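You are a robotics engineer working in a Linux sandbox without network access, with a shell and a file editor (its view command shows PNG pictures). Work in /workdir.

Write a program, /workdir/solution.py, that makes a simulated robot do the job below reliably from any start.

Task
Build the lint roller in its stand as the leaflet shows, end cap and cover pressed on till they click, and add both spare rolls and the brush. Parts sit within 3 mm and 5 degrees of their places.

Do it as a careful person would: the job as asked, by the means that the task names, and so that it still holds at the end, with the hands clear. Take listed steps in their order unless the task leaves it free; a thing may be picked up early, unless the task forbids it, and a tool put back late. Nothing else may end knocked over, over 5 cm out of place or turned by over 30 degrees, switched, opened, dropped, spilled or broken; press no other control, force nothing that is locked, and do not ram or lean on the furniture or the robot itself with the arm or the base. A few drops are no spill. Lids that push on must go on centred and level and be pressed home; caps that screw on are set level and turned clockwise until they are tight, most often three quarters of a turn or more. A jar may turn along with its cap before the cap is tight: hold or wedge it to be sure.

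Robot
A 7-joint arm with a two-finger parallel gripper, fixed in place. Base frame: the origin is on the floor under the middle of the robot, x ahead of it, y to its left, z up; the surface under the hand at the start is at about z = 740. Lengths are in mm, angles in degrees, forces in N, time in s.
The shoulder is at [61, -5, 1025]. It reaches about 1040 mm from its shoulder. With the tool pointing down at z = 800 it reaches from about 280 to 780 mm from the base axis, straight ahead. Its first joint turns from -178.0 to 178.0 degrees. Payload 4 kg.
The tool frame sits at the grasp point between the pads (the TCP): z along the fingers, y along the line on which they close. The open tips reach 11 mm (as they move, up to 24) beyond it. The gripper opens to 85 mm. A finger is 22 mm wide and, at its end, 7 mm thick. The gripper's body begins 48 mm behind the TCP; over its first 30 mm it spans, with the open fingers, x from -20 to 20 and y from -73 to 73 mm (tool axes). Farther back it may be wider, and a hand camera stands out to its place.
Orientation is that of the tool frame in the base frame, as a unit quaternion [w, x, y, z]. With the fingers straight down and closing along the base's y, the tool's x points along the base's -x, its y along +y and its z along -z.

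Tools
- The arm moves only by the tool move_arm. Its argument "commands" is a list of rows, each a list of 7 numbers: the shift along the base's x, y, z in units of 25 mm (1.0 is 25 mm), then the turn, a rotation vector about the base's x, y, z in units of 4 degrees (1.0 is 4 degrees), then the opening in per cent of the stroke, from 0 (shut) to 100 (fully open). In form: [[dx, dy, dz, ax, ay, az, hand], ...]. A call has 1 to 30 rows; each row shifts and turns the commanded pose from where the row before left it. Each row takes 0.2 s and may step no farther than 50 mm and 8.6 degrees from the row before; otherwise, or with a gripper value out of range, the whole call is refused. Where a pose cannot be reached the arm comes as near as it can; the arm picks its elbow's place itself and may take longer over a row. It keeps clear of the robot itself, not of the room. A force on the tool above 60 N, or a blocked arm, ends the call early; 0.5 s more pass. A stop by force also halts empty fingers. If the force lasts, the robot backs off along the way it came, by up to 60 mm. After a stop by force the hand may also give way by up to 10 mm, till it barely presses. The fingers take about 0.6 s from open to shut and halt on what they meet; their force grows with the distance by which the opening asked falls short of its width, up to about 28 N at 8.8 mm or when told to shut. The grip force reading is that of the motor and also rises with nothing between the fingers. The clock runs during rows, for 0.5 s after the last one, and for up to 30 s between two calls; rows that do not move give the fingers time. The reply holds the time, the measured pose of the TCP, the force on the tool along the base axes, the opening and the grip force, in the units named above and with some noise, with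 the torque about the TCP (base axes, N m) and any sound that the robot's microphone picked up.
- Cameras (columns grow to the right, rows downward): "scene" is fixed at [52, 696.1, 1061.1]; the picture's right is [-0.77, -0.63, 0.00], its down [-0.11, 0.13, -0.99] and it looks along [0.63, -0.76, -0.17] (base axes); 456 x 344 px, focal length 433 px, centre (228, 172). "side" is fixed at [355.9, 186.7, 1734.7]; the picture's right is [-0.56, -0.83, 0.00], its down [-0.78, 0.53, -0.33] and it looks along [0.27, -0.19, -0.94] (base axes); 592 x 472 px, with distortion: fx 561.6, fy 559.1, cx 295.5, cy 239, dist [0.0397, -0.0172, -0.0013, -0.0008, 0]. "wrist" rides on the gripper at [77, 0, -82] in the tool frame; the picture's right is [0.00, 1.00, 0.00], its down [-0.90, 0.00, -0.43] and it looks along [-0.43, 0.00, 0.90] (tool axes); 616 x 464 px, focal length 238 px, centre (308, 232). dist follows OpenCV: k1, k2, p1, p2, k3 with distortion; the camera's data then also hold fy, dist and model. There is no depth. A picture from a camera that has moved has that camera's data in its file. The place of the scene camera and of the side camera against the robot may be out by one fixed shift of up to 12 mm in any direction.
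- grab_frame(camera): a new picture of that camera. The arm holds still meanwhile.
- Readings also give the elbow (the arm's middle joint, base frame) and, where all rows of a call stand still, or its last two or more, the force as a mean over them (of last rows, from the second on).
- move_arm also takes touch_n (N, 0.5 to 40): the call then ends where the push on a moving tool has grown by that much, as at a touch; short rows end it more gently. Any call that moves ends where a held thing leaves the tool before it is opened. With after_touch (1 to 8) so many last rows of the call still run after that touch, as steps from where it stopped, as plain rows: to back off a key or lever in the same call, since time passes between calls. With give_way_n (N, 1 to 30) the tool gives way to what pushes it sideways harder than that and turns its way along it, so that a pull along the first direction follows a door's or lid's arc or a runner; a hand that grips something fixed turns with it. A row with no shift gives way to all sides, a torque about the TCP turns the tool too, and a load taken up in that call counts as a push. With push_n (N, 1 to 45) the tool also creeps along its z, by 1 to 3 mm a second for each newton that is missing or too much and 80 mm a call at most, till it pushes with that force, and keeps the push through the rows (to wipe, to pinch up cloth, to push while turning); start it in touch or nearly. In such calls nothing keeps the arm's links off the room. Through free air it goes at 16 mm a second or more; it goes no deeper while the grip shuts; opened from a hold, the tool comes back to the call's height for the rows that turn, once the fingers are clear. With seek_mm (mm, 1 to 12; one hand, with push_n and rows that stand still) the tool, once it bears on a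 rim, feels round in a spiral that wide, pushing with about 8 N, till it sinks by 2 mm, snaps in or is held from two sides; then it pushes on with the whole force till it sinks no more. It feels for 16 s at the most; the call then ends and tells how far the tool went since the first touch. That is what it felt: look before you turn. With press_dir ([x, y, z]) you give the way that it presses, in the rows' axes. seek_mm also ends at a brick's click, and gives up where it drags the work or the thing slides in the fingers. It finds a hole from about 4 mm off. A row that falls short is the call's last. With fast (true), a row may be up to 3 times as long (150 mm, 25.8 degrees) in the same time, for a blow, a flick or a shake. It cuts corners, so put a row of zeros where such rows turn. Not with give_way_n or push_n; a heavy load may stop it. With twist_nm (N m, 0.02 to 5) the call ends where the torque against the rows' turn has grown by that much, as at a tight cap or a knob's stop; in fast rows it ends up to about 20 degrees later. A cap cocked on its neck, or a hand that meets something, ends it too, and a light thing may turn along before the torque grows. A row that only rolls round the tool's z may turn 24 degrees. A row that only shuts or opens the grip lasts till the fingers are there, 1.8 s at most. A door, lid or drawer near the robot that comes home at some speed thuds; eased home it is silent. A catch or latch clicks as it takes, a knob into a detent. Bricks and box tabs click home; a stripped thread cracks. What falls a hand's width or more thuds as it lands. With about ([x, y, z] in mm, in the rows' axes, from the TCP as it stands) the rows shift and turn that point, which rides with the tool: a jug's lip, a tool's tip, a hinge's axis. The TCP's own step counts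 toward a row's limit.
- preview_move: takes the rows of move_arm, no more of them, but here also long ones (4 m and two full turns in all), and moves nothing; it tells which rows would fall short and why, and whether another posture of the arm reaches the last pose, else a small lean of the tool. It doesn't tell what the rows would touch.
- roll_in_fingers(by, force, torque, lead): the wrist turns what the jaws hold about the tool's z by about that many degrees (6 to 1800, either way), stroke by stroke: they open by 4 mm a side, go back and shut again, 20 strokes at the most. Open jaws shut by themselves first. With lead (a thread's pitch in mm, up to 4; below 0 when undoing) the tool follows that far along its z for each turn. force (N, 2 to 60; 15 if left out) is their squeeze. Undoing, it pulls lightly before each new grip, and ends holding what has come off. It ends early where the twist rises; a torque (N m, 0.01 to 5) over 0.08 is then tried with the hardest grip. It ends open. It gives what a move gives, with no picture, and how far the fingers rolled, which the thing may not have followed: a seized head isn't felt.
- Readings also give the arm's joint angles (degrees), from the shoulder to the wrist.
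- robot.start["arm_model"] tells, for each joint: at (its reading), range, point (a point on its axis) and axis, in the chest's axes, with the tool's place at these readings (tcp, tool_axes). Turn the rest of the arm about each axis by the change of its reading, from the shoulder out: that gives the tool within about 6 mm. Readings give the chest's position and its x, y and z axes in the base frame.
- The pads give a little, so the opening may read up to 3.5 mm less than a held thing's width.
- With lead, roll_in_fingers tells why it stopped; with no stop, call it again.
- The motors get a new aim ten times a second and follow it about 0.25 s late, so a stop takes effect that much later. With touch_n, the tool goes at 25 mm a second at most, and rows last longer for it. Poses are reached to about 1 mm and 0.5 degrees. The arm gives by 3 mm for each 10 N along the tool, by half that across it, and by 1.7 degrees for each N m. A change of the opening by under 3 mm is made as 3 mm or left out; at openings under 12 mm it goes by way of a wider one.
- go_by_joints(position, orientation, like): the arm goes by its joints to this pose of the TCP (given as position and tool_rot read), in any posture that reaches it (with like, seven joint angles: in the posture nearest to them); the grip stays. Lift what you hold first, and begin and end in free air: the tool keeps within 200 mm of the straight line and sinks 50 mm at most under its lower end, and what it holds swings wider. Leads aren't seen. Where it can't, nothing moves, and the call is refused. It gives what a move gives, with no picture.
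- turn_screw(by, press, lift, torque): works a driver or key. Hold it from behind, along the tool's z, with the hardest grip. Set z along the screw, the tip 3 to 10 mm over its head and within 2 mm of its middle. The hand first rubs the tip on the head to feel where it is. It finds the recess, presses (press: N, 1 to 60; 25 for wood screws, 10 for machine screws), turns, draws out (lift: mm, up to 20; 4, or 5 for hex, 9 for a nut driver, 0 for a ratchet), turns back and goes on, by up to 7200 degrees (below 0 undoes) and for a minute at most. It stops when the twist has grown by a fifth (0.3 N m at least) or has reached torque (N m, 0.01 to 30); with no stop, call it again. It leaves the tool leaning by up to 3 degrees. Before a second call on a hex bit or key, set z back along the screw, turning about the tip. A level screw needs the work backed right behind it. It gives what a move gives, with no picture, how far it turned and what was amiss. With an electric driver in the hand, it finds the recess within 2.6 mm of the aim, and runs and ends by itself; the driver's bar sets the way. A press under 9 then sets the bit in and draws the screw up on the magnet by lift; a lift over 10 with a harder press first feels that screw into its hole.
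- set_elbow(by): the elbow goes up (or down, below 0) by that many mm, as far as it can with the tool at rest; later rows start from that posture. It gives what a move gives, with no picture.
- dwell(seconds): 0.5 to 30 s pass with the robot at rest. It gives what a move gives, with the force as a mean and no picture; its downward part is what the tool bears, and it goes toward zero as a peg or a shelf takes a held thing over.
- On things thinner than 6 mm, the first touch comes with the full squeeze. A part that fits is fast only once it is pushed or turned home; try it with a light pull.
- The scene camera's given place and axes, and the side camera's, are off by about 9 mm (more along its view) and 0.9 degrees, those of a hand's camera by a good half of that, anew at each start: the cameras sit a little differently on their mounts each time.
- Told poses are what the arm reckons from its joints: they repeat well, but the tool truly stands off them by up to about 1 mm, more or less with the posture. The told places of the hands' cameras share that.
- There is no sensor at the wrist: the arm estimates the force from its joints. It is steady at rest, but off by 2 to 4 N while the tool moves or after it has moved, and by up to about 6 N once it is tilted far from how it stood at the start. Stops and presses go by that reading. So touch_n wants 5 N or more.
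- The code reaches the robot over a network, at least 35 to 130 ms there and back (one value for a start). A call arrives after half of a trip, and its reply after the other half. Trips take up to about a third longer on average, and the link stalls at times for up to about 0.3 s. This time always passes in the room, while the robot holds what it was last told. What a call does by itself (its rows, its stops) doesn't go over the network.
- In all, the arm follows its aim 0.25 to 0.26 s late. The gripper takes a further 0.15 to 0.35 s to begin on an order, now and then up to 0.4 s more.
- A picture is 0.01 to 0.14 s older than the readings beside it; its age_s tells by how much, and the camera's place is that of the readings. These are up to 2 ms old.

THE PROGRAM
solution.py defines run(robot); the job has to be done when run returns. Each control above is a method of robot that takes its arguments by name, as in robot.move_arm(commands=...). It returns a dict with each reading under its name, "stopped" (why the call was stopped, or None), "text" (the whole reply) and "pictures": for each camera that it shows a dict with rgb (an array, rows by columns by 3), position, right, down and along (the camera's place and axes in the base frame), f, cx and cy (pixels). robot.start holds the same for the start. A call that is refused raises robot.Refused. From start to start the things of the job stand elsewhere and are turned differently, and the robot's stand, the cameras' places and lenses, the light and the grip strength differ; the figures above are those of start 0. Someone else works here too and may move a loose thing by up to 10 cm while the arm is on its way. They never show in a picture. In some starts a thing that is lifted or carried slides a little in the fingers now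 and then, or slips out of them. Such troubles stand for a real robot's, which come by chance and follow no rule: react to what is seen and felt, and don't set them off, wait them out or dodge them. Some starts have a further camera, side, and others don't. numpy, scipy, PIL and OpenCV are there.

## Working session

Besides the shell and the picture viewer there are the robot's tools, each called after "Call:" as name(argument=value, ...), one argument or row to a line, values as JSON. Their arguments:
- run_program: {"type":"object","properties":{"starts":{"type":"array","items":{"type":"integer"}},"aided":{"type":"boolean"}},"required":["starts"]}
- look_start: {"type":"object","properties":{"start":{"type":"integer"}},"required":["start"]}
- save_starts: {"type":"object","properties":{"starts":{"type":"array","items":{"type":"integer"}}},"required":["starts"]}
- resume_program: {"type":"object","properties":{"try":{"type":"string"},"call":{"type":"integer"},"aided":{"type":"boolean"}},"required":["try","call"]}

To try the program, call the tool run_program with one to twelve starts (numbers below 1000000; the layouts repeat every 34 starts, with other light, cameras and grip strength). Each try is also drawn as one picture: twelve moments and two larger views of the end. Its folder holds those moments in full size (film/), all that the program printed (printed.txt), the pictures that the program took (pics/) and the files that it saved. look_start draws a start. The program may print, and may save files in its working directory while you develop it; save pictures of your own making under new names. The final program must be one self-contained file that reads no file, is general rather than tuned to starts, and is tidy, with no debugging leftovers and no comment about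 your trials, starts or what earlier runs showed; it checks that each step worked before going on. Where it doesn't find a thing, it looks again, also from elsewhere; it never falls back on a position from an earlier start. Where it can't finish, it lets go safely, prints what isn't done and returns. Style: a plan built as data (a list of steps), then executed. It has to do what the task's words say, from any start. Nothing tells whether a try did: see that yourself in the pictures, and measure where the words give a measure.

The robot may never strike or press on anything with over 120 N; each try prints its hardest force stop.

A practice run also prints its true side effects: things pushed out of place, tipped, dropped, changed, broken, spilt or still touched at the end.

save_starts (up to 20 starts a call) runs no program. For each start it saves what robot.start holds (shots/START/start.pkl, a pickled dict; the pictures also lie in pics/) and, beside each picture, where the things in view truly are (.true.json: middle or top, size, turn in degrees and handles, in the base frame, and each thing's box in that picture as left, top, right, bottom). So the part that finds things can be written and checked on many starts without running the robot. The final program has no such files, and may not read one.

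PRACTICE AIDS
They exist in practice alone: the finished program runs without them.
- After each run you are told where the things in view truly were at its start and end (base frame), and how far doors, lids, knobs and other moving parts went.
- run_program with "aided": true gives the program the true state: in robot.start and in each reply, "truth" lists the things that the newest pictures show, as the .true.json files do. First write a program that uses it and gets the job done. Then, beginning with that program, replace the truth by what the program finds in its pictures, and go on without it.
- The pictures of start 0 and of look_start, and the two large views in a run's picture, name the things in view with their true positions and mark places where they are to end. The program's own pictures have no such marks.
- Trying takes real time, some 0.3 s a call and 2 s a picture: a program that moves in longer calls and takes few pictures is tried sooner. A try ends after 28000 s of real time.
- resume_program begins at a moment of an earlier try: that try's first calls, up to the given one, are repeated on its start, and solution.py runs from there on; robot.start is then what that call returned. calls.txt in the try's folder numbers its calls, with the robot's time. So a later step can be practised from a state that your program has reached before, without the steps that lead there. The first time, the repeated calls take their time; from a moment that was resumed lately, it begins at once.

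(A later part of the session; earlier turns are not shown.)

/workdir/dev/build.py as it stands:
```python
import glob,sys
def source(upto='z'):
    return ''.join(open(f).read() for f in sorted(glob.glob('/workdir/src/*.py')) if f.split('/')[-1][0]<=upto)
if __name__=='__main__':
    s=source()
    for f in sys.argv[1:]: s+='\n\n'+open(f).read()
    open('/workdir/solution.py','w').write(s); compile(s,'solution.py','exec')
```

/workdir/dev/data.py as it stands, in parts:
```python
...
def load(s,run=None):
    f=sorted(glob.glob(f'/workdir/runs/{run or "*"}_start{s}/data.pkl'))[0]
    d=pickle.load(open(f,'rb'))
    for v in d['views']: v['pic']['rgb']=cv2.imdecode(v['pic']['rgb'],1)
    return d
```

Call:
run_program(
  starts=[112,113,114,115,116,117,118,119,120,121,122,123],
)

```text
start 112: the program ran to its end; ended at 362 s after 276 calls; force stops 0; side effects: none; picture: runs/029_start112/film.png
truly, at the start (base frame, mm): roller stand middle [697.0, -103.0, 767.0], turned -87.0 degrees; roller handle middle [599.0, 252.0, 825.0], turned 101.0 degrees; spool middle [796.0, 59.0, 781.0], turned -35.0 degrees; sticky roll middle [566.0, -57.0, 780.0], turned -103.0 degrees; sticky roll middle [577.0, -331.0, 780.0], turned 154.0 degrees; sticky roll middle [795.0, -102.0, 780.0], turned -136.0 degrees; clothes brush middle [580.0, -124.0, 795.0], turned 132.0 degrees; end cap middle [541.0, 42.0, 748.0], turned 8.0 degrees; roller cover middle [709.0, 276.0, 767.0], turned -179.0 degrees
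truly, at the end (base frame, mm): roller stand middle [697.0, -103.0, 767.0], turned -87.0 degrees; roller handle middle [692.0, -8.0, 839.0], turned 74.0 degrees; spool middle [692.0, -8.0, 873.0], turned -32.0 degrees; sticky roll middle [699.0, -146.0, 794.0], turned -117.0 degrees; sticky roll middle [692.0, -8.0, 872.0], turned -172.0 degrees; sticky roll middle [695.0, -81.0, 794.0], turned -87.0 degrees; clothes brush middle [702.0, -207.0, 809.0], turned 93.0 degrees; end cap middle [692.0, -8.0, 923.0], turned 46.0 degrees; roller cover middle [692.0, -8.0, 885.0], turned -174.0 degrees; leaflet middle [944.0, -34.0, 873.0], turned -89.0 degrees; handle block middle [740.0, 150.0, 755.0], turned -90.0 degrees
The lint roller is built.

start 113: the program ran to its end; ended at 332 s after 260 calls; force stops 0; side effects: none; picture: runs/029_start113/film.png
truly, at the start (base frame, mm): roller stand middle [663.0, 8.0, 767.0], turned -98.0 degrees; roller handle middle [533.0, -107.0, 825.0], turned 38.0 degrees; spool middle [519.0, -19.0, 781.0], turned -148.0 degrees; sticky roll middle [541.0, -250.0, 780.0], turned 98.0 degrees; sticky roll middle [829.0, -288.0, 780.0], turned 130.0 degrees; sticky roll middle [679.0, -283.0, 780.0], turned -6.0 degrees; clothes brush middle [710.0, -199.0, 795.0], turned -118.0 degrees; end cap middle [536.0, 201.0, 748.0], turned 55.0 degrees; roller cover middle [632.0, 315.0, 767.0], turned -27.0 degrees; leaflet middle [861.0, -9.0, 873.0], turned -89.0 degrees
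truly, at the end (base frame, mm): roller stand middle [663.0, 8.0, 767.0], turned -98.0 degrees; roller handle middle [676.0, 102.0, 839.0], turned 61.0 degrees; spool middle [676.0, 102.0, 873.0], turned -137.0 degrees; sticky roll middle [676.0, 103.0, 872.0], turned 135.0 degrees; sticky roll middle [657.0, -35.0, 794.0], turned -162.0 degrees; sticky roll middle [666.0, 29.0, 794.0], turned 47.0 degrees; clothes brush middle [649.0, -95.0, 809.0], turned -98.0 degrees; end cap middle [676.0, 102.0, 923.0], turned 49.0 degrees; roller cover middle [676.0, 102.0, 885.0], turned 129.0 degrees; leaflet middle [861.0, -9.0, 873.0], turned -89.0 degrees; handle block middle [690.0, 200.0, 755.0], turned -90.0 degrees
The lint roller is built.

start 114: the program ran to its end; ended at 368 s after 268 calls; force stops 0; side effects: none; picture: runs/029_start114/film.png
truly, at the start (base frame, mm): roller stand middle [630.0, -157.0, 767.0], turned -88.0 degrees; roller handle middle [746.0, 135.0, 825.0], turned 62.0 degrees; spool middle [739.0, -165.0, 781.0], turned 178.0 degrees; sticky roll middle [518.0, -318.0, 780.0], turned 122.0 degrees; sticky roll middle [561.0, -426.0, 780.0], turned -54.0 degrees; sticky roll middle [675.0, -356.0, 780.0], turned -160.0 degrees; clothes brush middle [538.0, -48.0, 795.0], turned 75.0 degrees; end cap middle [481.0, 89.0, 748.0], turned 1.0 degrees; roller cover middle [586.0, 164.0, 767.0], turned 72.0 degrees; handle block middle [690.0, 50.0, 755.0], turned -90.0 degrees; leaflet middle [885.0, -166.0, 873.0], turned -90.0 degrees
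truly, at the end (base frame, mm): roller stand middle [630.0, -157.0, 767.0], turned -88.0 degrees; roller handle middle [626.0, -62.0, 839.0], turned 34.0 degrees; spool middle [627.0, -62.0, 873.0], turned 180.0 degrees; sticky roll middle [629.0, -135.0, 794.0], turned 62.0 degrees; sticky roll middle [627.0, -62.0, 872.0], turned -7.0 degrees; sticky roll middle [631.0, -199.0, 794.0], turned 172.0 degrees; clothes brush middle [633.0, -261.0, 809.0], turned -88.0 degrees; end cap middle [626.0, -62.0, 923.0], turned -27.0 degrees; roller cover middle [626.0, -62.0, 885.0], turned -104.0 degrees; leaflet middle [885.0, -166.0, 873.0], turned -90.0 degrees; handle block middle [690.0, 50.0, 755.0], turned -90.0 degrees
The lint roller is built.

start 115: the program ran to its end; ended at 367 s after 259 calls; force stops 0; side effects: none; picture: runs/029_start115/film.png
truly, at the start (base frame, mm): roller stand middle [765.0, -127.0, 767.0], turned -85.0 degrees; roller handle middle [722.0, 85.0, 825.0], turned 38.0 degrees; spool middle [640.0, 140.0, 781.0], turned 40.0 degrees; sticky roll middle [639.0, -231.0, 780.0], turned 98.0 degrees; sticky roll middle [616.0, -106.0, 780.0], turned 174.0 degrees; sticky roll middle [694.0, -324.0, 780.0], turned 98.0 degrees; clothes brush middle [602.0, 74.0, 795.0], turned -86.0 degrees; end cap middle [644.0, -8.0, 748.0], turned 73.0 degrees; roller cover middle [781.0, 212.0, 767.0], turned 140.0 degrees
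truly, at the end (base frame, mm): roller stand middle [764.0, -128.0, 767.0], turned -86.0 degrees; roller handle middle [757.0, -33.0, 839.0], turned 28.0 degrees; spool middle [756.0, -33.0, 873.0], turned 1.0 degrees; sticky roll middle [763.0, -105.0, 794.0], turned 87.0 degrees; sticky roll middle [768.0, -170.0, 794.0], turned 149.0 degrees; sticky roll middle [757.0, -33.0, 872.0], turned 132.0 degrees; clothes brush middle [772.0, -231.0, 809.0], turned -85.0 degrees; end cap middle [757.0, -33.0, 923.0], turned 32.0 degrees; roller cover middle [757.0, -33.0, 885.0], turned 170.0 degrees; leaflet middle [966.0, -157.0, 873.0], turned -90.0 degrees; handle block middle [790.0, 100.0, 755.0], turned -90.0 degrees
The lint roller is built.

start 116: the program ran to its end; ended at 363 s after 267 calls; force stops 0; side effects: none; picture: runs/029_start116/film.png
truly, at the start (base frame, mm): roller stand middle [678.0, 253.0, 767.0], turned -113.0 degrees; roller handle middle [606.0, 609.0, 825.0], turned 31.0 degrees; spool middle [504.0, 442.0, 781.0], turned -107.0 degrees; sticky roll middle [514.0, 172.0, 780.0], turned -131.0 degrees; sticky roll middle [622.0, 9.0, 780.0], turned 61.0 degrees; sticky roll middle [529.0, 67.0, 780.0], turned -148.0 degrees; clothes brush middle [745.0, 55.0, 795.0], turned -99.0 degrees; end cap middle [464.0, 288.0, 748.0], turned 31.0 degrees; roller cover middle [534.0, 297.0, 767.0], turned 95.0 degrees
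truly, at the end (base frame, mm): roller stand middle [678.0, 253.0, 767.0], turned -113.0 degrees; roller handle middle [714.0, 341.0, 839.0], turned 8.0 degrees; spool middle [714.0, 340.0, 873.0], turned -126.0 degrees; sticky roll middle [661.0, 213.0, 794.0], turned -108.0 degrees; sticky roll middle [714.0, 340.0, 872.0], turned 116.0 degrees; sticky roll middle [686.0, 273.0, 794.0], turned 130.0 degrees; clothes brush middle [638.0, 157.0, 809.0], turned -113.0 degrees; end cap middle [714.0, 341.0, 923.0], turned 69.0 degrees; roller cover middle [714.0, 341.0, 885.0], turned -104.0 degrees; leaflet middle [885.0, 294.0, 873.0], turned -91.0 degrees; handle block middle [690.0, 500.0, 755.0], turned -90.0 degrees
The lint roller is built.

start 117: the program ran to its end; ended at 414 s after 297 calls; force stops 0; side effects: none; picture: runs/029_start117/film.png
truly, at the start (base frame, mm): roller stand middle [639.0, 6.0, 767.0], turned 89.0 degrees; roller handle middle [525.0, 292.0, 825.0], turned 69.0 degrees; spool middle [622.0, 198.0, 781.0], turned 170.0 degrees; sticky roll middle [533.0, -54.0, 780.0], turned 0.0 degrees; sticky roll middle [501.0, -186.0, 780.0], turned 131.0 degrees; sticky roll middle [735.0, -236.0, 780.0], turned 175.0 degrees; clothes brush middle [718.0, -31.0, 795.0], turned 11.0 degrees; end cap middle [532.0, 20.0, 748.0], turned -49.0 degrees; roller cover middle [737.0, 119.0, 767.0], turned 61.0 degrees
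truly, at the end (base frame, mm): roller stand middle [639.0, 6.0, 767.0], turned 89.0 degrees; roller handle middle [638.0, -89.0, 839.0], turned 20.0 degrees; spool middle [638.0, -89.0, 873.0], turned 157.0 degrees; sticky roll middle [639.0, -15.0, 794.0], turned 15.0 degrees; sticky roll middle [638.0, -89.0, 872.0], turned 127.0 degrees; sticky roll middle [640.0, 50.0, 794.0], turned -76.0 degrees; clothes brush middle [640.0, 110.0, 809.0], turned 89.0 degrees; end cap middle [638.0, -89.0, 923.0], turned -125.0 degrees; roller cover middle [638.0, -89.0, 885.0], turned 125.0 degrees; handle block middle [690.0, 200.0, 755.0], turned -90.0 degrees; leaflet middle [890.0, -12.0, 873.0], turned -91.0 degrees; airer post middle [700.0, 445.0, 847.0], turned -90.0 degrees; sock peg middle [583.0, 453.0, 779.0], turned -90.0 degrees; post block middle [700.0, 445.0, 760.0], turned -90.0 degrees; sock peg middle [527.0, 453.0, 779.0], turned -90.0 degrees; sock peg middle [583.0, 505.0, 779.0], turned -90.0 degrees
The lint roller is built.

start 118: the program ran to its end; ended at 500 s after 356 calls; force stops 0; side effects: none; picture: runs/029_start118/film.png
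truly, at the start (base frame, mm): roller stand middle [600.0, 140.0, 767.0], turned -90.0 degrees; roller handle middle [592.0, 509.0, 825.0], turned -90.0 degrees; spool middle [513.0, 297.0, 781.0], turned 58.0 degrees; sticky roll middle [513.0, -125.0, 780.0], turned 135.0 degrees; sticky roll middle [799.0, -142.0, 780.0], turned -19.0 degrees; sticky roll middle [687.0, 9.0, 780.0], turned -67.0 degrees; clothes brush middle [429.0, 172.0, 795.0], turned -122.0 degrees; end cap middle [494.0, 417.0, 748.0], turned 162.0 degrees; roller cover middle [510.0, 87.0, 767.0], turned -103.0 degrees; handle block middle [640.0, 350.0, 755.0], turned -90.0 degrees
truly, at the end (base frame, mm): roller stand middle [600.0, 140.0, 767.0], turned -90.0 degrees; roller handle middle [600.0, 235.0, 839.0], turned -95.0 degrees; spool middle [600.0, 234.0, 873.0], turned 52.0 degrees; sticky roll middle [600.0, 162.0, 794.0], turned 60.0 degrees; sticky roll middle [600.0, 97.0, 794.0], turned 45.0 degrees; sticky roll middle [600.0, 234.0, 872.0], turned -39.0 degrees; clothes brush middle [600.0, 37.0, 809.0], turned -90.0 degrees; end cap middle [600.0, 235.0, 923.0], turned 147.0 degrees; roller cover middle [600.0, 235.0, 885.0], turned -140.0 degrees; leaflet middle [842.0, 134.0, 873.0], turned -89.0 degrees; handle block middle [640.0, 350.0, 755.0], turned -90.0 degrees
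handle into the socket: the handle does not go in
The lint roller is built.

start 119: the program ran to its end; ended at 361 s after 272 calls; force stops 0; side effects: none; picture: runs/029_start119/film.png
truly, at the start (base frame, mm): roller stand middle [625.0, -108.0, 767.0], turned -88.0 degrees; roller handle middle [626.0, 238.0, 825.0], turned -77.0 degrees; spool middle [541.0, -56.0, 781.0], turned 118.0 degrees; sticky roll middle [730.0, -321.0, 780.0], turned 33.0 degrees; sticky roll middle [600.0, -350.0, 780.0], turned -132.0 degrees; sticky roll middle [518.0, -204.0, 780.0], turned 28.0 degrees; clothes brush middle [498.0, -385.0, 795.0], turned -128.0 degrees; end cap middle [745.0, -143.0, 748.0], turned -54.0 degrees; roller cover middle [536.0, 105.0, 767.0], turned -117.0 degrees; sock peg middle [527.0, 353.0, 779.0], turned -90.0 degrees; handle block middle [690.0, 100.0, 755.0], turned -90.0 degrees; sock peg middle [583.0, 353.0, 779.0], turned -90.0 degrees; sock peg middle [527.0, 405.0, 779.0], turned -90.0 degrees; sock peg middle [583.0, 405.0, 779.0], turned -90.0 degrees; airer post middle [700.0, 345.0, 847.0], turned -90.0 degrees; peg block middle [555.0, 405.0, 758.0], turned -90.0 degrees
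truly, at the end (base frame, mm): roller stand middle [625.0, -108.0, 767.0], turned -88.0 degrees; roller handle middle [622.0, -14.0, 839.0], turned -105.0 degrees; spool middle [622.0, -14.0, 873.0], turned 135.0 degrees; sticky roll middle [626.0, -152.0, 794.0], turned -25.0 degrees; sticky roll middle [624.0, -87.0, 794.0], turned -101.0 degrees; sticky roll middle [622.0, -13.0, 872.0], turned 60.0 degrees; clothes brush middle [629.0, -213.0, 809.0], turned -87.0 degrees; end cap middle [622.0, -14.0, 923.0], turned -37.0 degrees; roller cover middle [622.0, -14.0, 885.0], turned 152.0 degrees; leaflet middle [893.0, -105.0, 873.0], turned -92.0 degrees; handle block middle [690.0, 100.0, 755.0], turned -90.0 degrees
The lint roller is built.

start 120: the program ran to its end; ended at 491 s after 367 calls; force stops 0; side effects: none; picture: runs/029_start120/film.png
truly, at the start (base frame, mm): roller stand middle [512.0, 517.0, 767.0], turned 120.0 degrees; roller handle middle [246.0, 625.0, 825.0], turned 33.0 degrees; spool middle [373.0, 369.0, 781.0], turned -111.0 degrees; sticky roll middle [515.0, 289.0, 780.0], turned 1.0 degrees; sticky roll middle [672.0, 288.0, 780.0], turned -4.0 degrees; sticky roll middle [687.0, 390.0, 780.0], turned -147.0 degrees; clothes brush middle [309.0, 551.0, 795.0], turned 161.0 degrees; end cap middle [411.0, 422.0, 748.0], turned 58.0 degrees; roller cover middle [402.0, 837.0, 767.0], turned 6.0 degrees
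truly, at the end (base frame, mm): roller stand middle [512.0, 517.0, 767.0], turned 120.0 degrees; roller handle middle [560.0, 435.0, 839.0], turned 5.0 degrees; spool middle [560.0, 435.0, 873.0], turned -109.0 degrees; sticky roll middle [523.0, 498.0, 794.0], turned 121.0 degrees; sticky roll middle [561.0, 435.0, 872.0], turned 11.0 degrees; sticky roll middle [490.0, 554.0, 794.0], turned -72.0 degrees; clothes brush middle [459.0, 606.0, 809.0], turned 119.0 degrees; end cap middle [560.0, 435.0, 923.0], turned 44.0 degrees; roller cover middle [560.0, 435.0, 885.0], turned 2.0 degrees; leaflet middle [659.0, 653.0, 873.0], turned -43.0 degrees; handle block middle [382.0, 665.0, 755.0], turned -45.0 degrees; airer post middle [216.0, 845.0, 847.0], turned -45.0 degrees; post block middle [216.0, 845.0, 760.0], turned -45.0 degrees; sock peg middle [127.0, 768.0, 779.0], turned -45.0 degrees
cover pressed over the roll: the hand met something on its way
The lint roller is built.

start 121: the program ran to its end; ended at 351 s after 266 calls; force stops 0; side effects: none; picture: runs/029_start121/film.png
truly, at the start (base frame, mm): roller stand middle [627.0, -56.0, 767.0], turned -84.0 degrees; roller handle middle [787.0, 239.0, 825.0], turned -13.0 degrees; spool middle [512.0, -41.0, 781.0], turned 38.0 degrees; sticky roll middle [727.0, -168.0, 780.0], turned 167.0 degrees; sticky roll middle [524.0, -285.0, 780.0], turned 154.0 degrees; sticky roll middle [657.0, -252.0, 780.0], turned 155.0 degrees; clothes brush middle [733.0, -307.0, 795.0], turned 85.0 degrees; end cap middle [572.0, 148.0, 748.0], turned -132.0 degrees; roller cover middle [653.0, 270.0, 767.0], turned 24.0 degrees
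truly, at the end (base frame, mm): roller stand middle [627.0, -56.0, 767.0], turned -84.0 degrees; roller handle middle [618.0, 38.0, 839.0], turned -23.0 degrees; spool middle [618.0, 38.0, 873.0], turned 41.0 degrees; sticky roll middle [631.0, -99.0, 794.0], turned -173.0 degrees; sticky roll middle [618.0, 38.0, 872.0], turned -170.0 degrees; sticky roll middle [625.0, -35.0, 794.0], turned -140.0 degrees; clothes brush middle [637.0, -160.0, 809.0], turned 96.0 degrees; end cap middle [618.0, 38.0, 923.0], turned -142.0 degrees; roller cover middle [618.0, 38.0, 885.0], turned 140.0 degrees; leaflet middle [874.0, -76.0, 873.0], turned -92.0 degrees; handle block middle [690.0, 150.0, 755.0], turned -90.0 degrees
The lint roller is built.

start 122: the program ran to its end; ended at 362 s after 269 calls; force stops 0; side effects: none; picture: runs/029_start122/film.png
truly, at the start (base frame, mm): roller stand middle [614.0, -58.0, 767.0], turned -91.0 degrees; roller handle middle [684.0, 207.0, 825.0], turned 40.0 degrees; spool middle [516.0, 19.0, 781.0], turned -155.0 degrees; sticky roll middle [506.0, -59.0, 780.0], turned -3.0 degrees; sticky roll middle [630.0, -301.0, 780.0], turned -67.0 degrees; sticky roll middle [744.0, -325.0, 780.0], turned -140.0 degrees; clothes brush middle [467.0, -289.0, 795.0], turned 106.0 degrees; end cap middle [468.0, 92.0, 748.0], turned -78.0 degrees; roller cover middle [521.0, 240.0, 767.0], turned -77.0 degrees; handle block middle [647.0, 160.0, 755.0], turned -94.0 degrees; leaflet middle [809.0, -65.0, 873.0], turned -91.0 degrees; airer post middle [650.0, 395.0, 847.0], turned -90.0 degrees; sock peg middle [533.0, 403.0, 779.0], turned -90.0 degrees; sock peg middle [477.0, 403.0, 779.0], turned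 -90.0 degrees
truly, at the end (base frame, mm): roller stand middle [614.0, -58.0, 767.0], turned -91.0 degrees; roller handle middle [615.0, 37.0, 839.0], turned 26.0 degrees; spool middle [614.0, 37.0, 873.0], turned -110.0 degrees; sticky roll middle [614.0, -36.0, 794.0], turned -47.0 degrees; sticky roll middle [614.0, 37.0, 872.0], turned -38.0 degrees; sticky roll middle [613.0, -101.0, 794.0], turned -76.0 degrees; clothes brush middle [613.0, -163.0, 809.0], turned 89.0 degrees; end cap middle [615.0, 37.0, 923.0], turned -97.0 degrees; roller cover middle [615.0, 37.0, 885.0], turned 100.0 degrees; leaflet middle [809.0, -65.0, 873.0], turned -91.0 degrees; handle block middle [647.0, 160.0, 755.0], turned -94.0 degrees
The lint roller is built.

start 123: the program ran to its end; ended at 355 s after 271 calls; force stops 0; side effects: none; picture: runs/029_start123/film.png
truly, at the start (base frame, mm): roller stand middle [600.0, -73.0, 767.0], turned -86.0 degrees; roller handle middle [498.0, 21.0, 825.0], turned 79.0 degrees; spool middle [595.0, 217.0, 781.0], turned 179.0 degrees; sticky roll middle [488.0, -154.0, 780.0], turned 90.0 degrees; sticky roll middle [756.0, -333.0, 780.0], turned -95.0 degrees; sticky roll middle [697.0, -187.0, 780.0], turned 15.0 degrees; clothes brush middle [508.0, -249.0, 795.0], turned 20.0 degrees; end cap middle [442.0, -72.0, 748.0], turned -6.0 degrees; roller cover middle [693.0, 263.0, 767.0], turned 67.0 degrees; sock peg middle [477.0, 403.0, 779.0], turned -90.0 degrees; sock peg middle [533.0, 403.0, 779.0], turned -90.0 degrees; sock peg middle [477.0, 455.0, 779.0], turned -90.0 degrees; sock peg middle [533.0, 455.0, 779.0], turned -90.0 degrees; peg block middle [505.0, 455.0, 758.0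], turned -90.0 degrees; airer post middle [650.0, 395.0, 847.0], turned -90.0 degrees; sock peg middle [477.0, 507.0, 779.0], turned -90.0 degrees
truly, at the end (base frame, mm): roller stand middle [600.0, -73.0, 767.0], turned -86.0 degrees; roller handle middle [594.0, 22.0, 839.0], turned 83.0 degrees; spool middle [593.0, 22.0, 873.0], turned -161.0 degrees; sticky roll middle [599.0, -51.0, 794.0], turned 34.0 degrees; sticky roll middle [604.0, -115.0, 794.0], turned 0.0 degrees; sticky roll middle [594.0, 22.0, 872.0], turned 34.0 degrees; clothes brush middle [608.0, -176.0, 809.0], turned 95.0 degrees; end cap middle [594.0, 22.0, 923.0], turned 14.0 degrees; roller cover middle [594.0, 22.0, 885.0], turned 139.0 degrees; leaflet middle [837.0, -60.0, 873.0], turned -90.0 degrees; handle block middle [640.0, 150.0, 755.0], turned -90.0 degrees
The lint roller is built.
```

```bash
cd /workdir; ls runs/029_start118 runs/029_start118/film; sed -n 1,110p runs/029_start118/calls.txt | cut -c1-200
```

```text
runs/029_start118:
calls.txt
film
film.png
pics
printed.txt
solution.py

runs/029_start118/film:
00_0s.png
01_24s.png
02_66s.png
03_87s.png
04_112s.png
05_144s.png
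06_174s.png
07_215s.png
08_274s.png
09_338s.png
10_419s.png
11_500s.png
1 1.3 s move_arm
2 2.1 s move_arm
3 6.5 s go_by_joints
4 10.8 s go_by_joints
5 11.0 s grab_frame
6 12.8 s go_by_joints
7 13.0 s grab_frame
8 15.0 s go_by_joints
9 15.2 s grab_frame
10 17.0 s go_by_joints
11 17.1 s grab_frame
12 18.8 s go_by_joints
13 19.0 s grab_frame
14 21.6 s go_by_joints
15 24.2 s go_by_joints
16 24.3 s grab_frame
17 26.0 s go_by_joints
18 26.1 s grab_frame
19 28.1 s go_by_joints
20 28.2 s grab_frame
21 31.4 s go_by_joints
22 31.5 s grab_frame
23 33.3 s go_by_joints
24 33.5 s grab_frame
25 35.3 s go_by_joints
26 35.4 s grab_frame
27 37.8 s go_by_joints
28 38.0 s grab_frame
29 39.6 s go_by_joints
30 39.8 s grab_frame
31 59.2 s go_by_joints
32 60.9 s move_arm
33 61.0 s grab_frame
34 62.6 s move_arm
35 62.7 s grab_frame
36 65.6 s move_arm
37 66.4 s move_arm
38 67.3 s move_arm
39 68.1 s move_arm
40 68.3 s grab_frame
41 69.6 s move_arm
42 70.8 s move_arm
43 73.7 s go_by_joints
44 74.9 s go_by_joints
45 75.0 s grab_frame
46 76.0 s move_arm
47 76.8 s move_arm
48 77.7 s move_arm
49 79.7 s move_arm
50 79.9 s grab_frame
51 81.7 s move_arm
52 83.2 s move_arm
53 84.7 s move_arm
54 86.9 s move_arm
55 87.0 s grab_frame
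56 88.0 s move_arm
57 88.8 s move_arm
58 89.7 s move_arm
59 91.7 s move_arm
60 91.8 s grab_frame
61 93.6 s move_arm
62 95.2 s move_arm
63 96.8 s move_arm
64 98.3 s move_arm
65 98.4 s grab_frame
66 99.4 s move_arm
67 100.2 s move_arm
68 101.1 s move_arm
69 103.1 s move_arm
70 103.2 s grab_frame
71 105.1 s move_arm
72 106.3 s move_arm
73 107.9 s move_arm
74 109.3 s move_arm
75 110.3 s move_arm
76 111.7 s go_by_joints
77 114.1 s go_by_joints
78 114.3 s grab_frame
79 115.4 s move_arm
80 117.9 s move_arm
81 119.1 s move_arm
82 120.8 s move_arm
83 122.1 s move_arm
84 123.5 s move_arm
85 127.4 s go_by_joints
86 127.6 s grab_frame
87 129.3 s go_by_joints
88 129.4 s grab_frame
89 131.1 s go_by_joints
90 131.2 s grab_frame
91 133.5 s go_by_joints
92 133.6 s grab_frame
93 136.3 s go_by_joints
94 136.4 s grab_frame
95 139.4 s go_by_joints
96 139.6 s grab_frame
97 143.5 s go_by_joints
98 143.7 s grab_frame
99 146.3 s go_by_joints
100 146.4 s grab_frame
101 148.9 s go_by_joints
102 149.0 s grab_frame
103 150.7 s go_by_joints
104 150.8 s grab_frame
105 152.5 s go_by_joints
106 152.7 s grab_frame
107 164.8 s go_by_joints
108 166.4 s go_by_joints
109 168.4 s move_arm
110 168.6 s grab_frame
```

View /workdir/runs/029_start118/film.png

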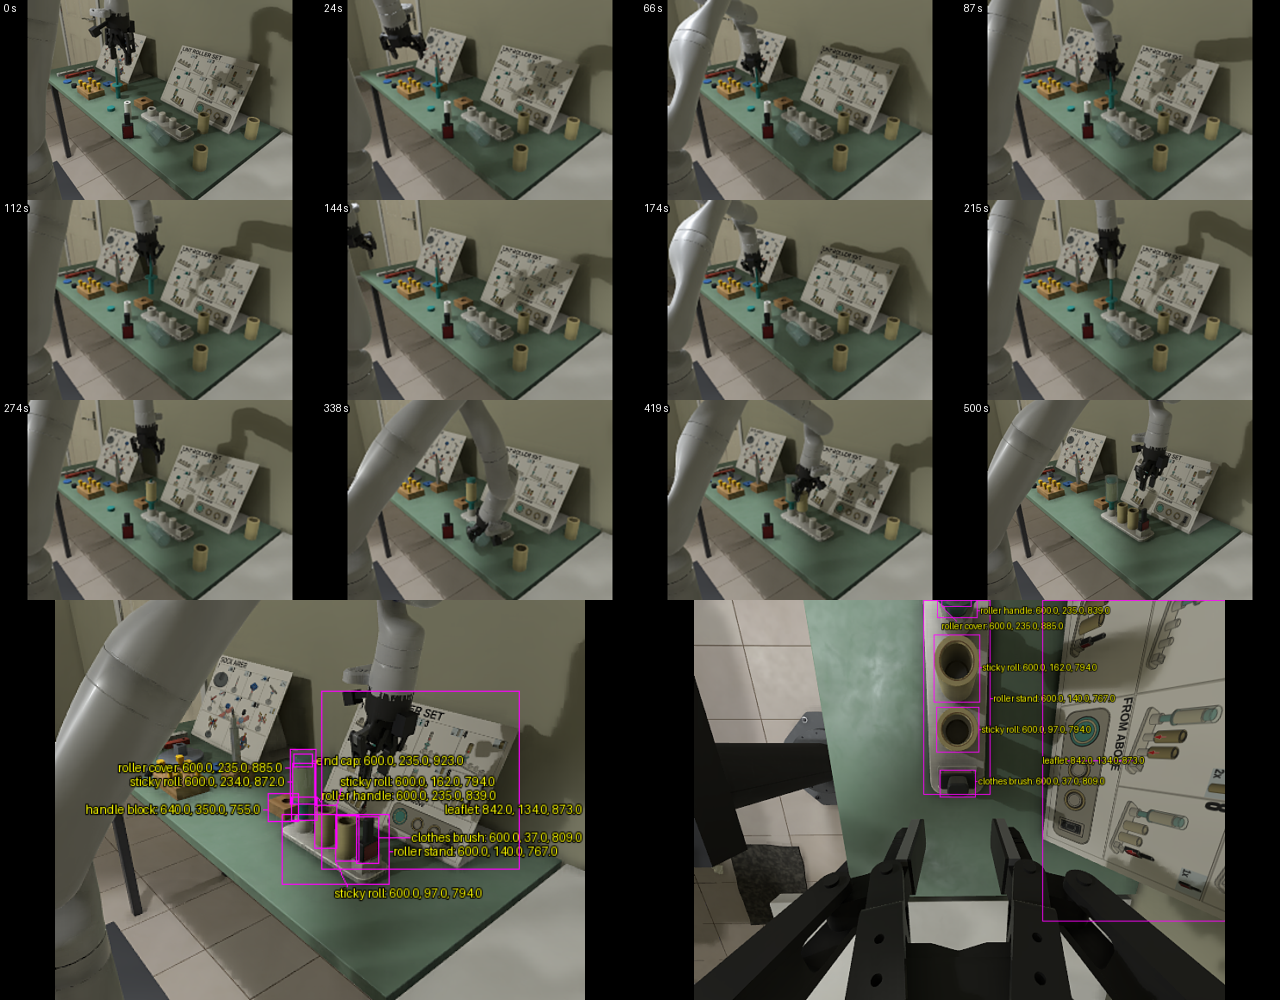

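View /workdir/runs/029_start120/film.png

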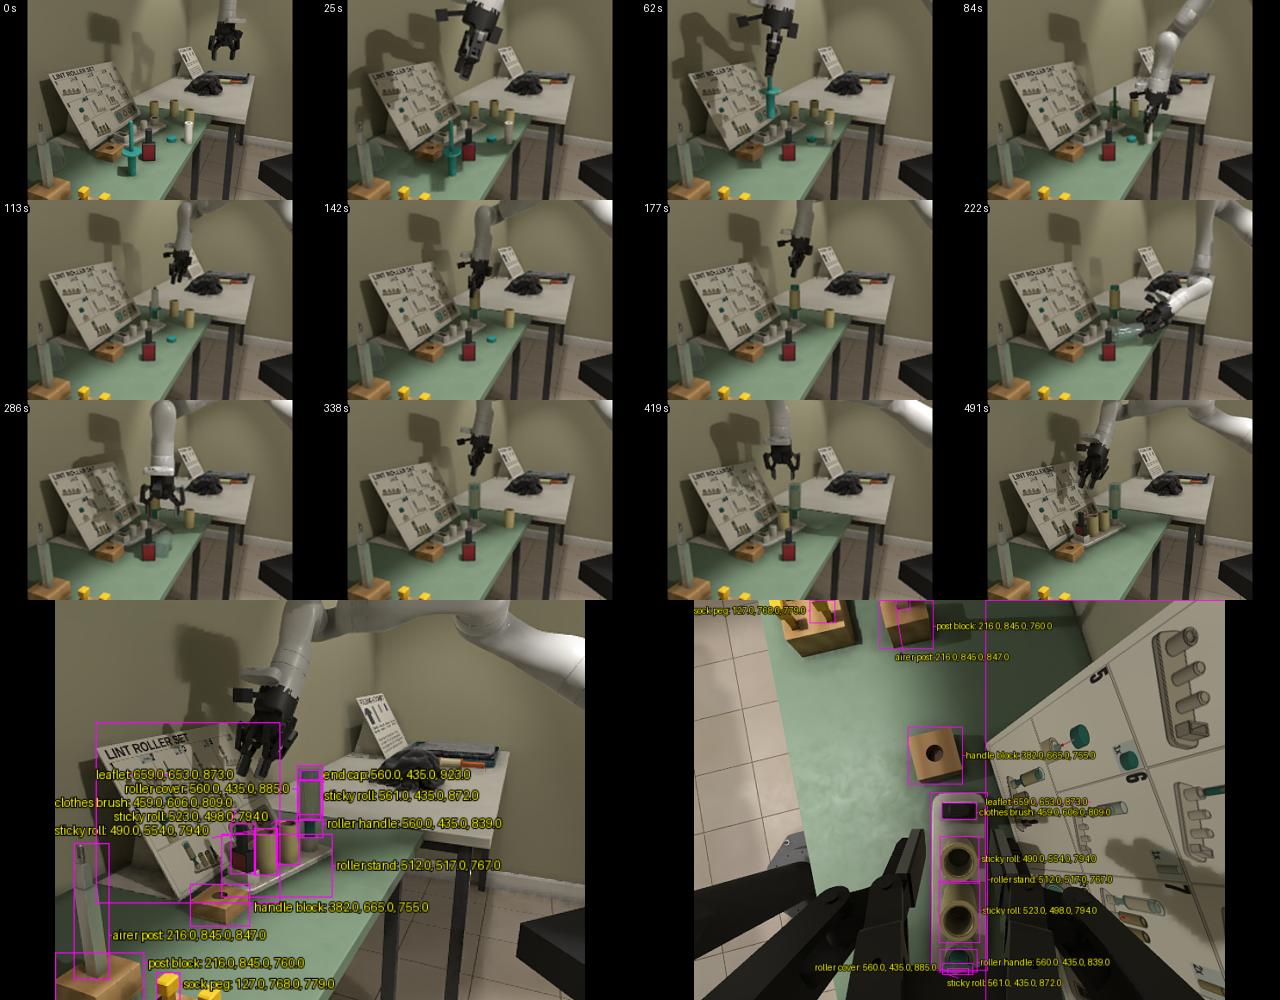

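```bash
cd /workdir; ls runs/029_start118/pics | head -70 | tr '\n' ' '; echo; cat dev/log.py | head -60; cat dev/rec.py | head -60; cat dev/calls.py; cat dev/rep.sh
```

```text
000_scene.json 000_scene.png 000_side.json 000_side.png 000_wrist.json 000_wrist.png 006_wrist.json 006_wrist.png 009_wrist.json 009_wrist.png 011_wrist.json 011_wrist.png 013_wrist.json 013_wrist.png 016_wrist.json 016_wrist.png 020_wrist.json 020_wrist.png 022_wrist.json 022_wrist.png 024_wrist.json 024_wrist.png 027_wrist.json 027_wrist.png 029_wrist.json 029_wrist.png 031_wrist.json 031_wrist.png 034_wrist.json 034_wrist.png 036_wrist.json 036_wrist.png 040_wrist.json 040_wrist.png 042_wrist.json 042_wrist.png 048_wrist.json 048_wrist.png 054_wrist.json 054_wrist.png 060_wrist.json 060_wrist.png 067_wrist.json 067_wrist.png 072_wrist.json 072_wrist.png 078_wrist.json 078_wrist.png 084_wrist.json 084_wrist.png 094_wrist.json 094_wrist.png 104_wrist.json 104_wrist.png 106_wrist.json 106_wrist.png 108_wrist.json 108_wrist.png 110_wrist.json 110_wrist.png 113_wrist.json 113_wrist.png 115_wrist.json 115_wrist.png 118_wrist.json 118_wrist.png 120_wrist.json 120_wrist.png 122_wrist.json 122_wrist.png 
import time as _t
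np.set_printoptions(precision=2,suppress=True,linewidth=200)
_L=open('log.txt','w'); _B=[None]
def _log(*a):
    b=_B[0]; print('%3d'%(b.arm.robot.n if b else 0),*a,file=_L,flush=True)
_NAMES={'roller stand':'stand','roller handle':'handle','spool':'spool','sticky roll':'roll','end cap':'cap','roller cover':'cover','clothes brush':'brush'}
def _tr(t):
    tr=[x for x in (_B[0].arm.robot.truth or []) if _NAMES.get(x['name'])==t.kind]
    if not tr: return ''
    x=min(tr,key=lambda x:np.linalg.norm(x['centre']-t.middle)); return 'est-true %s tilt %s/%.1f'%(t.middle-x['centre'],x.get('tilt'),lean_of(t.T))
def _wrap(cls,name,after,before=None):
    f=getattr(cls,name)
    def g(self,*a,**k):
        s=before(self,*a,**k) if before else None
        try: r=f(self,*a,**k)
        except Trouble as e: _log(name,'TROUBLE',e); raise
        after(self,r,s,*a,**k); return r
    setattr(cls,name,g)
def _m(t,v): return 'm %.2f %.2f %.2f'%tuple(match(t,v,_B[0].bench.things))
def _d(A,B): return '%s %s'%(B[:3,3]-A[:3,3],rotation_between(A,B))
_i=Builder.__init__
def _init(self,robot): _B[0]=self; _i(self,robot)
Builder.__init__=_init
_wrap(Bench,'survey',lambda s,r,_:_log('survey','level %.1f'%s.level,len(s.built),' '.join('%s(%.0f,%.0f,%.0f)'%(t.kind[:4],*t.middle[:2],lean_of(t.T)) for t in [s.stand]+s.loose)))
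_wrap(Bench,'measure',lambda s,r,T,p,v:_log('  measure',p.kind,_d(T,p.T),_m(p,[v]),_tr(p)),lambda s,p,v:p.T)
_wrap(Bench,'measure_build',lambda s,r,T,v:_log('  build',_d(T[0],s.stand.T),_m(s.stand,v),*(['tip',apply(s.built[0].T,UP*170)-apply(T[1],UP*170),'off',apply(inv(s.stand.T)@s.built[0].T,UP*170)-[-95,0,184],_m(s.built[0],v)] if s.built else [])),lambda s,v:(s.stand.T,s.built and s.built[0].T))
_wrap(Bench,'confirm',lambda s,r,_,st,v:_log('  confirm',st.kind,r,_m(s.built[-1] if r else Thing(st.kind,s.seat(st)),v),_tr(s.built[-1]) if r else ''))
_wrap(Bench,'check',lambda *a:None)
_oef=open_end_first
def open_end_first(c,v):
    r=_oef(c,v); _log('  open end evidence %.4f'%r); return r
_SN={}
_lk=Bench.look
def _look(self):
    v=_lk(self); b=_B[0]; th=self.things
    _SN[b.arm.robot.n]=dict(things=[(t.kind,t.T.copy()) for t in th],nb=len(self.built),load=b.load and b.load in th and th.index(b.load),in_hand=b.in_hand,lens=copy.deepcopy(self.arm.lens.__dict__),pal=self.palette.__dict__,truth=b.arm.robot.truth,level=self.level,opening=self.arm.opening)
    _pk.dump(_SN,open('snap.pkl','wb')); return v
Bench.look=_look
_wrap(Builder,'measure_load',lambda s,r,H,v:_log('  load',s.load.kind,_d(H[0],s.in_hand),H[1],'->',_m(Thing(s.load.kind,v.tool@np.diag([1,(v.opening+.5)/45.8 if s.load.kind=='roll' else 1,1,1])@s.in_hand),[v]),_tr(s.load)),lambda s,v:(s.in_hand,'' ))
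_wrap(Builder,'pick',lambda s,r,_,p,st:_log('picked',p.kind,'cost %.0f'%st.cost,'tilt %.0f'%(180-lean_of(st.tool)),'op',s.arm.opening,s.arm.squeeze,'ask %.1f'%s.arm.width,s.arm.q.round()))
_wrap(Builder,'slide_in',lambda s,r,_,st,tool,ax:_log('slid',st.kind,r,_d(tool,s.arm.T),'F',s.arm.force,s.arm.stopped[:50],'clicks',s.arm.clicks,s.arm.q.round()))
_wrap(Arm,'feel',lambda s,r,T,d:_log('  FEEL',_d(T,s.T),s.stopped),lambda s,d:s.T)
_wrap(Builder,'press',lambda s,r,_,k:_log('pressed',PLAN[k].kind,'clicks',s.arm.clicks,_tr(s.bench.built[k])))
_wrap(Builder,'recentre',lambda s,r,_,k:_log('RECENTRE',PLAN[k].kind,'clicks',s.arm.clicks,_tr(s.bench.built[k])))
_wrap(Builder,'set_down',lambda s,r,_,p:_log('set down'))
_wrap(Builder,'achieve',lambda s,r,t,n,st:_log('== step',n,r,'%.0fs'%(_t.time()-t)),lambda s,n,st:_t.time())
for _n in ('insert','build_in','let_go','click_home'): _wrap(Builder,_n,lambda *a:None)
import pickle as _pk, time as _time
class _Rec:
    """dev only: logs every call and reply"""
    def __init__(s, robot):
        s._r=robot; s.Refused=robot.Refused; s.start=robot.start; s._f=open('rec.pkl','wb'); s._put('start',{},robot.start); s.n=0; s.truth=robot.start.get('truth')
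    def _put(s,name,kw,r):
        r=dict(r)
        if name=='start': r.pop('pictures')
        elif r.get('pictures'): r['pictures']={k:{**p,'rgb':cv2.imencode('.png',np.asarray(p['rgb']))[1]} for k,p in r['pictures'].items()}
        _pk.dump((name,kw,r),s._f); s._f.flush()
    def __getattr__(s,name):
        def call(**kw):
            try: r=getattr(s._r,name)(**kw)
            except s.Refused as e: s._put(name,kw,dict(refused=str(e))); raise
            s.n+=1; s._put(name,kw,r); s.truth=r.get('truth',s.truth)
            return r
        return call
_run=run
def run(robot): _run(_Rec(robot))
from replay import *
# calls.py folder from to [kind]
recs=[r for r in records('/workdir/runs/'+sys.argv[1]) if 'refused' not in r[2]]
last=None
for n in range(int(sys.argv[2]),int(sys.argv[3])+1):
    name,kw,r=recs[n]
    if name=='grab_frame':
        tr=[t for t in r.get('truth') or [] if len(sys.argv)>4 and sys.argv[4] in t['name']]
        t=min(tr,key=lambda t:np.linalg.norm(np.array(t['centre'])-last)) if tr and last is not None else None
        st=[x for x in r.get('truth') or [] if 'stand' in x['name']]
        print(n,'pic',t and (t['centre'],t['tilt']),st and (st[0]['centre'],st[0].get('turn',st[0].get('yaw')))); continue
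    last=np.array(r['position'])
    c=np.array(kw['commands']) if 'commands' in kw else None
    print(n,name[:4],'' if c is None else '%d %s'%(len(c),(c[:,:3].sum(0)*25).round(1)),{k:v for k,v in kw.items() if k in('touch_n','push_n')} or '',r['position'],'F',r['wrist_force'],'op',r['opening'],r['grip_force'],r.get('heard') or '',(r['stopped'] or '')[:60])
#!/bin/bash
# rep.sh RUN : troubles in the logs of a run
for d in /workdir/runs/$1_start*; do echo "--- ${d##*start}"; grep -h "TROUBLE\|RECENTRE\|FEEL\|set down\|False" $d/log.txt | awk '!s[$1]++' | cut -c1-130; done
```

```bash
cd /workdir; python3 - <<'E'
import json,cv2,numpy as np
ims=[]
for n in ('042','048','054','060','067','078'):
    p=f'runs/029_start118/pics/{n}_wrist'
    j=json.load(open(p+'.json')); print(n,{k:j[k] for k in ('position','along')})
    im=cv2.imread(p+'.png')[130:430,160:460]; im=cv2.resize(im,None,fx=1.5,fy=1.5,interpolation=cv2.INTER_CUBIC)
    cv2.putText(im,n,(5,20),0,0.7,(0,255,255),2); ims.append(im)
cv2.imwrite('v118.png',np.vstack([np.hstack(ims[:3]),np.hstack(ims[3:])]))
E
ls runs/029_start118/pics | grep wrist.png | sed -n 34,46p | tr '\n' ' '; cat dev/replay.py | head -60
```

```text
042 {'position': [616.0, 533.5, 1020.2], 'along': [-0.0668, -0.0635, -0.9957]}
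048 {'position': [621.9, 539.6, 980.4], 'along': [-0.0725, -0.0704, -0.9949]}
054 {'position': [635.9, 256.2, 1040.6], 'along': [-0.0806, -0.0476, -0.9956]}
060 {'position': [635.7, 256.0, 1009.9], 'along': [-0.0761, -0.0416, -0.9963]}
067 {'position': [636.3, 256.2, 1039.2], 'along': [-0.0817, -0.0486, -0.9955]}
078 {'position': [635.2, 255.4, 1040.1], 'along': [-0.0822, -0.0453, -0.9956]}
124_wrist.png 127_wrist.png 132_wrist.png 134_wrist.png 140_wrist.png 147_wrist.png 152_wrist.png 157_wrist.png 161_wrist.png 163_wrist.png 169_wrist.png 174_wrist.png 180_wrist.png from lib import *
import glob
def records(folder):
    out=[]
    with open(f'{folder}/rec.pkl','rb') as f:
        while True:
            try: out.append(pickle.load(f))
            except EOFError: return out
class End(Exception): pass
class Replay:
    class Refused(Exception): pass
    def __init__(s,folder,strict=True):
        s.recs=records(folder if '/' in folder else '/workdir/runs/'+folder); s.start=s.recs[0][2]; s.i=0; s.truth=s.start.get('truth'); s.seen={}; s.n=0
    def __getattr__(s,name):
        def call(**kw):
            s.i+=1; s.n+=1
            if s.i>=len(s.recs): raise End('end')
            n,k,r=s.recs[s.i]
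            if n!=name: raise End(f'diverged at {s.i}: {n} vs {name}')
            if 'refused' in r: raise s.Refused(r['refused'])
            r=dict(r); s.truth=r.get('truth',s.truth)
            for t in r.get('truth') or []: s.seen[(t['name'],tuple(np.round(np.array(t['centre'])/20)))]=t
            if r.get('pictures'): r['pictures']={k:{**p,'rgb':cv2.imdecode(p['rgb'],1)} for k,p in r['pictures'].items()}
            return r
        return call
def topmap(b,z=1.6):
    h=b.clutter.filled.sum(0)*8; im=cv2.applyColorMap(np.clip(h,0,255).astype(np.uint8),cv2.COLORMAP_TURBO)[...,::-1].copy()
    im=cv2.resize(im,None,fx=z,fy=z,interpolation=cv2.INTER_NEAREST)
    for t in b.things:
        for u in ((t.skin(5)-b.clutter.origin)/Space.STEP+.5)*z:
            if 0<=u[1]<im.shape[0] and 0<=u[0]<im.shape[1]: im[int(u[1]),int(u[0])]=255
    return im.transpose(1,0,2)[::-1,::-1]
ALL=['handle','spool','roll','cap','cover','roll','roll','brush']
```

View /workdir/v118.png

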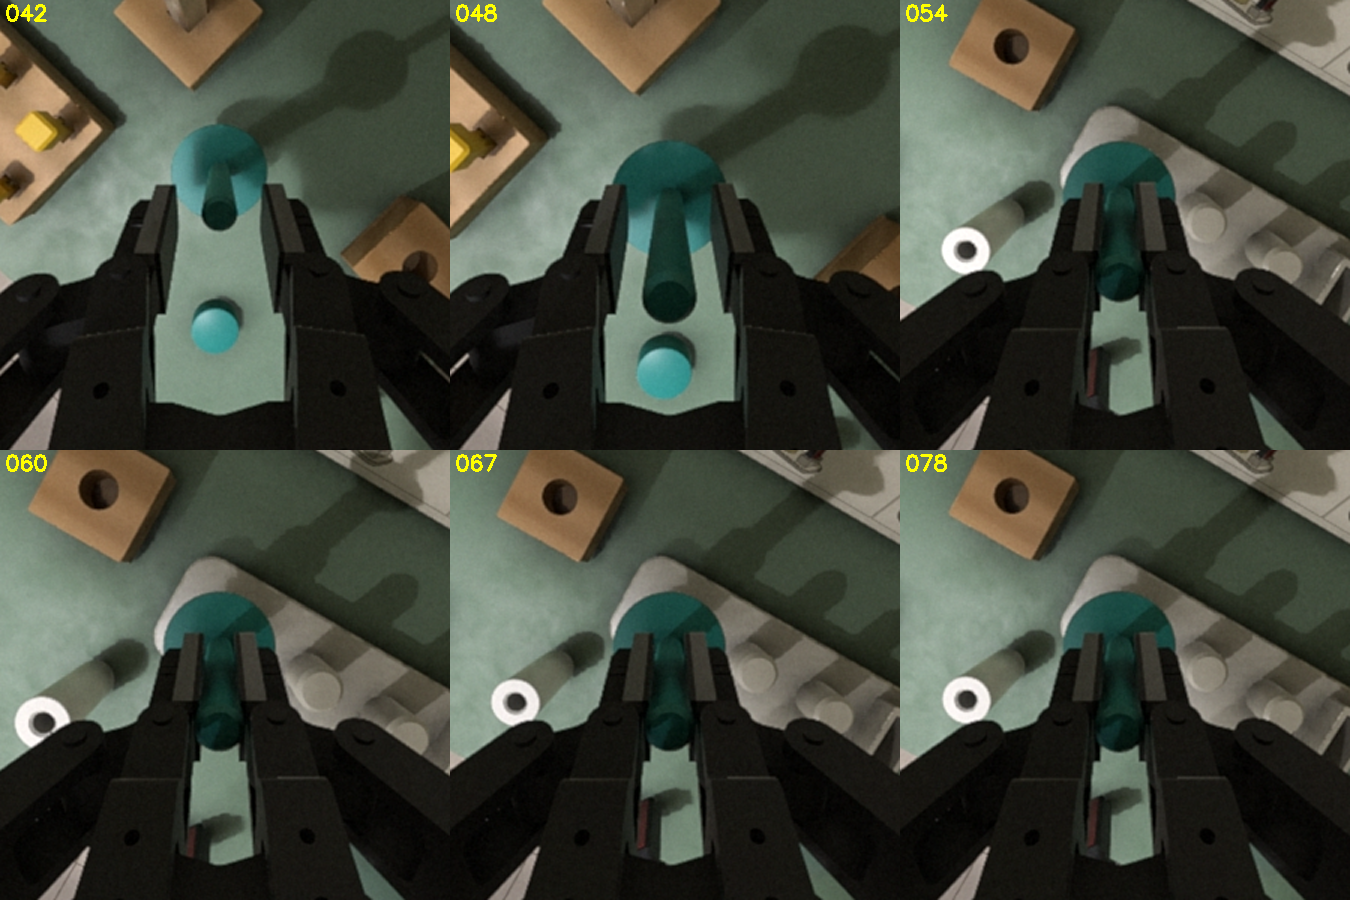

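```bash
cd /workdir; cp solution.py dev/final_029.py; python3 dev/build.py dev/log.py dev/rec.py; wc -l solution.py
```

```text
1633 solution.py
```

Call:
run_program(
  starts=[118,120],
  aided=true,
)

```text
start 118: the program ran to its end; ended at 480 s after 348 calls; force stops 0; side effects: none; picture: runs/030_start118/film.png
truly, at the start (base frame, mm): roller stand middle [600.0, 140.0, 767.0], turned -90.0 degrees; roller handle middle [592.0, 509.0, 825.0], turned -90.0 degrees; spool middle [513.0, 297.0, 781.0], turned 58.0 degrees; sticky roll middle [513.0, -125.0, 780.0], turned 135.0 degrees; sticky roll middle [799.0, -142.0, 780.0], turned -19.0 degrees; sticky roll middle [687.0, 9.0, 780.0], turned -67.0 degrees; clothes brush middle [429.0, 172.0, 795.0], turned -122.0 degrees; end cap middle [494.0, 417.0, 748.0], turned 162.0 degrees; roller cover middle [510.0, 87.0, 767.0], turned -103.0 degrees; handle block middle [640.0, 350.0, 755.0], turned -90.0 degrees
truly, at the end (base frame, mm): roller stand middle [600.0, 140.0, 767.0], turned -90.0 degrees; roller handle middle [600.0, 235.0, 839.0], turned -104.0 degrees; spool middle [600.0, 235.0, 873.0], turned 39.0 degrees; sticky roll middle [600.0, 162.0, 794.0], turned 60.0 degrees; sticky roll middle [600.0, 97.0, 794.0], turned 45.0 degrees; sticky roll middle [601.0, 235.0, 872.0], turned -48.0 degrees; clothes brush middle [600.0, 36.0, 809.0], turned -89.0 degrees; end cap middle [600.0, 235.0, 923.0], turned 146.0 degrees; roller cover middle [600.0, 235.0, 885.0], turned -138.0 degrees; leaflet middle [842.0, 134.0, 873.0], turned -89.0 degrees; handle block middle [640.0, 350.0, 755.0], turned -90.0 degrees
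roll onto the spool: the part slipped out of the fingers
The lint roller is built.

start 120: the program ran to its end; ended at 397 s after 297 calls; force stops 0; side effects: none; picture: runs/030_start120/film.png
truly, at the start (base frame, mm): roller stand middle [512.0, 517.0, 767.0], turned 120.0 degrees; roller handle middle [246.0, 625.0, 825.0], turned 33.0 degrees; spool middle [373.0, 369.0, 781.0], turned -111.0 degrees; sticky roll middle [515.0, 289.0, 780.0], turned 1.0 degrees; sticky roll middle [672.0, 288.0, 780.0], turned -4.0 degrees; sticky roll middle [687.0, 390.0, 780.0], turned -147.0 degrees; clothes brush middle [309.0, 551.0, 795.0], turned 161.0 degrees; end cap middle [411.0, 422.0, 748.0], turned 58.0 degrees; roller cover middle [402.0, 837.0, 767.0], turned 6.0 degrees
truly, at the end (base frame, mm): roller stand middle [512.0, 517.0, 767.0], turned 120.0 degrees; roller handle middle [560.0, 435.0, 839.0], turned 4.0 degrees; spool middle [560.0, 435.0, 873.0], turned -110.0 degrees; sticky roll middle [523.0, 498.0, 794.0], turned 121.0 degrees; sticky roll middle [560.0, 435.0, 872.0], turned 12.0 degrees; sticky roll middle [490.0, 554.0, 794.0], turned -72.0 degrees; clothes brush middle [459.0, 607.0, 809.0], turned 120.0 degrees; end cap middle [560.0, 435.0, 923.0], turned 43.0 degrees; roller cover middle [560.0, 435.0, 885.0], turned -107.0 degrees; leaflet middle [659.0, 653.0, 873.0], turned -43.0 degrees; handle block middle [382.0, 665.0, 755.0], turned -45.0 degrees; airer post middle [216.0, 845.0, 847.0], turned -45.0 degrees; post block middle [216.0, 845.0, 760.0], turned -45.0 degrees; sock peg middle [127.0, 768.0, 779.0], turned -45.0 degrees
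The lint roller is built.
```

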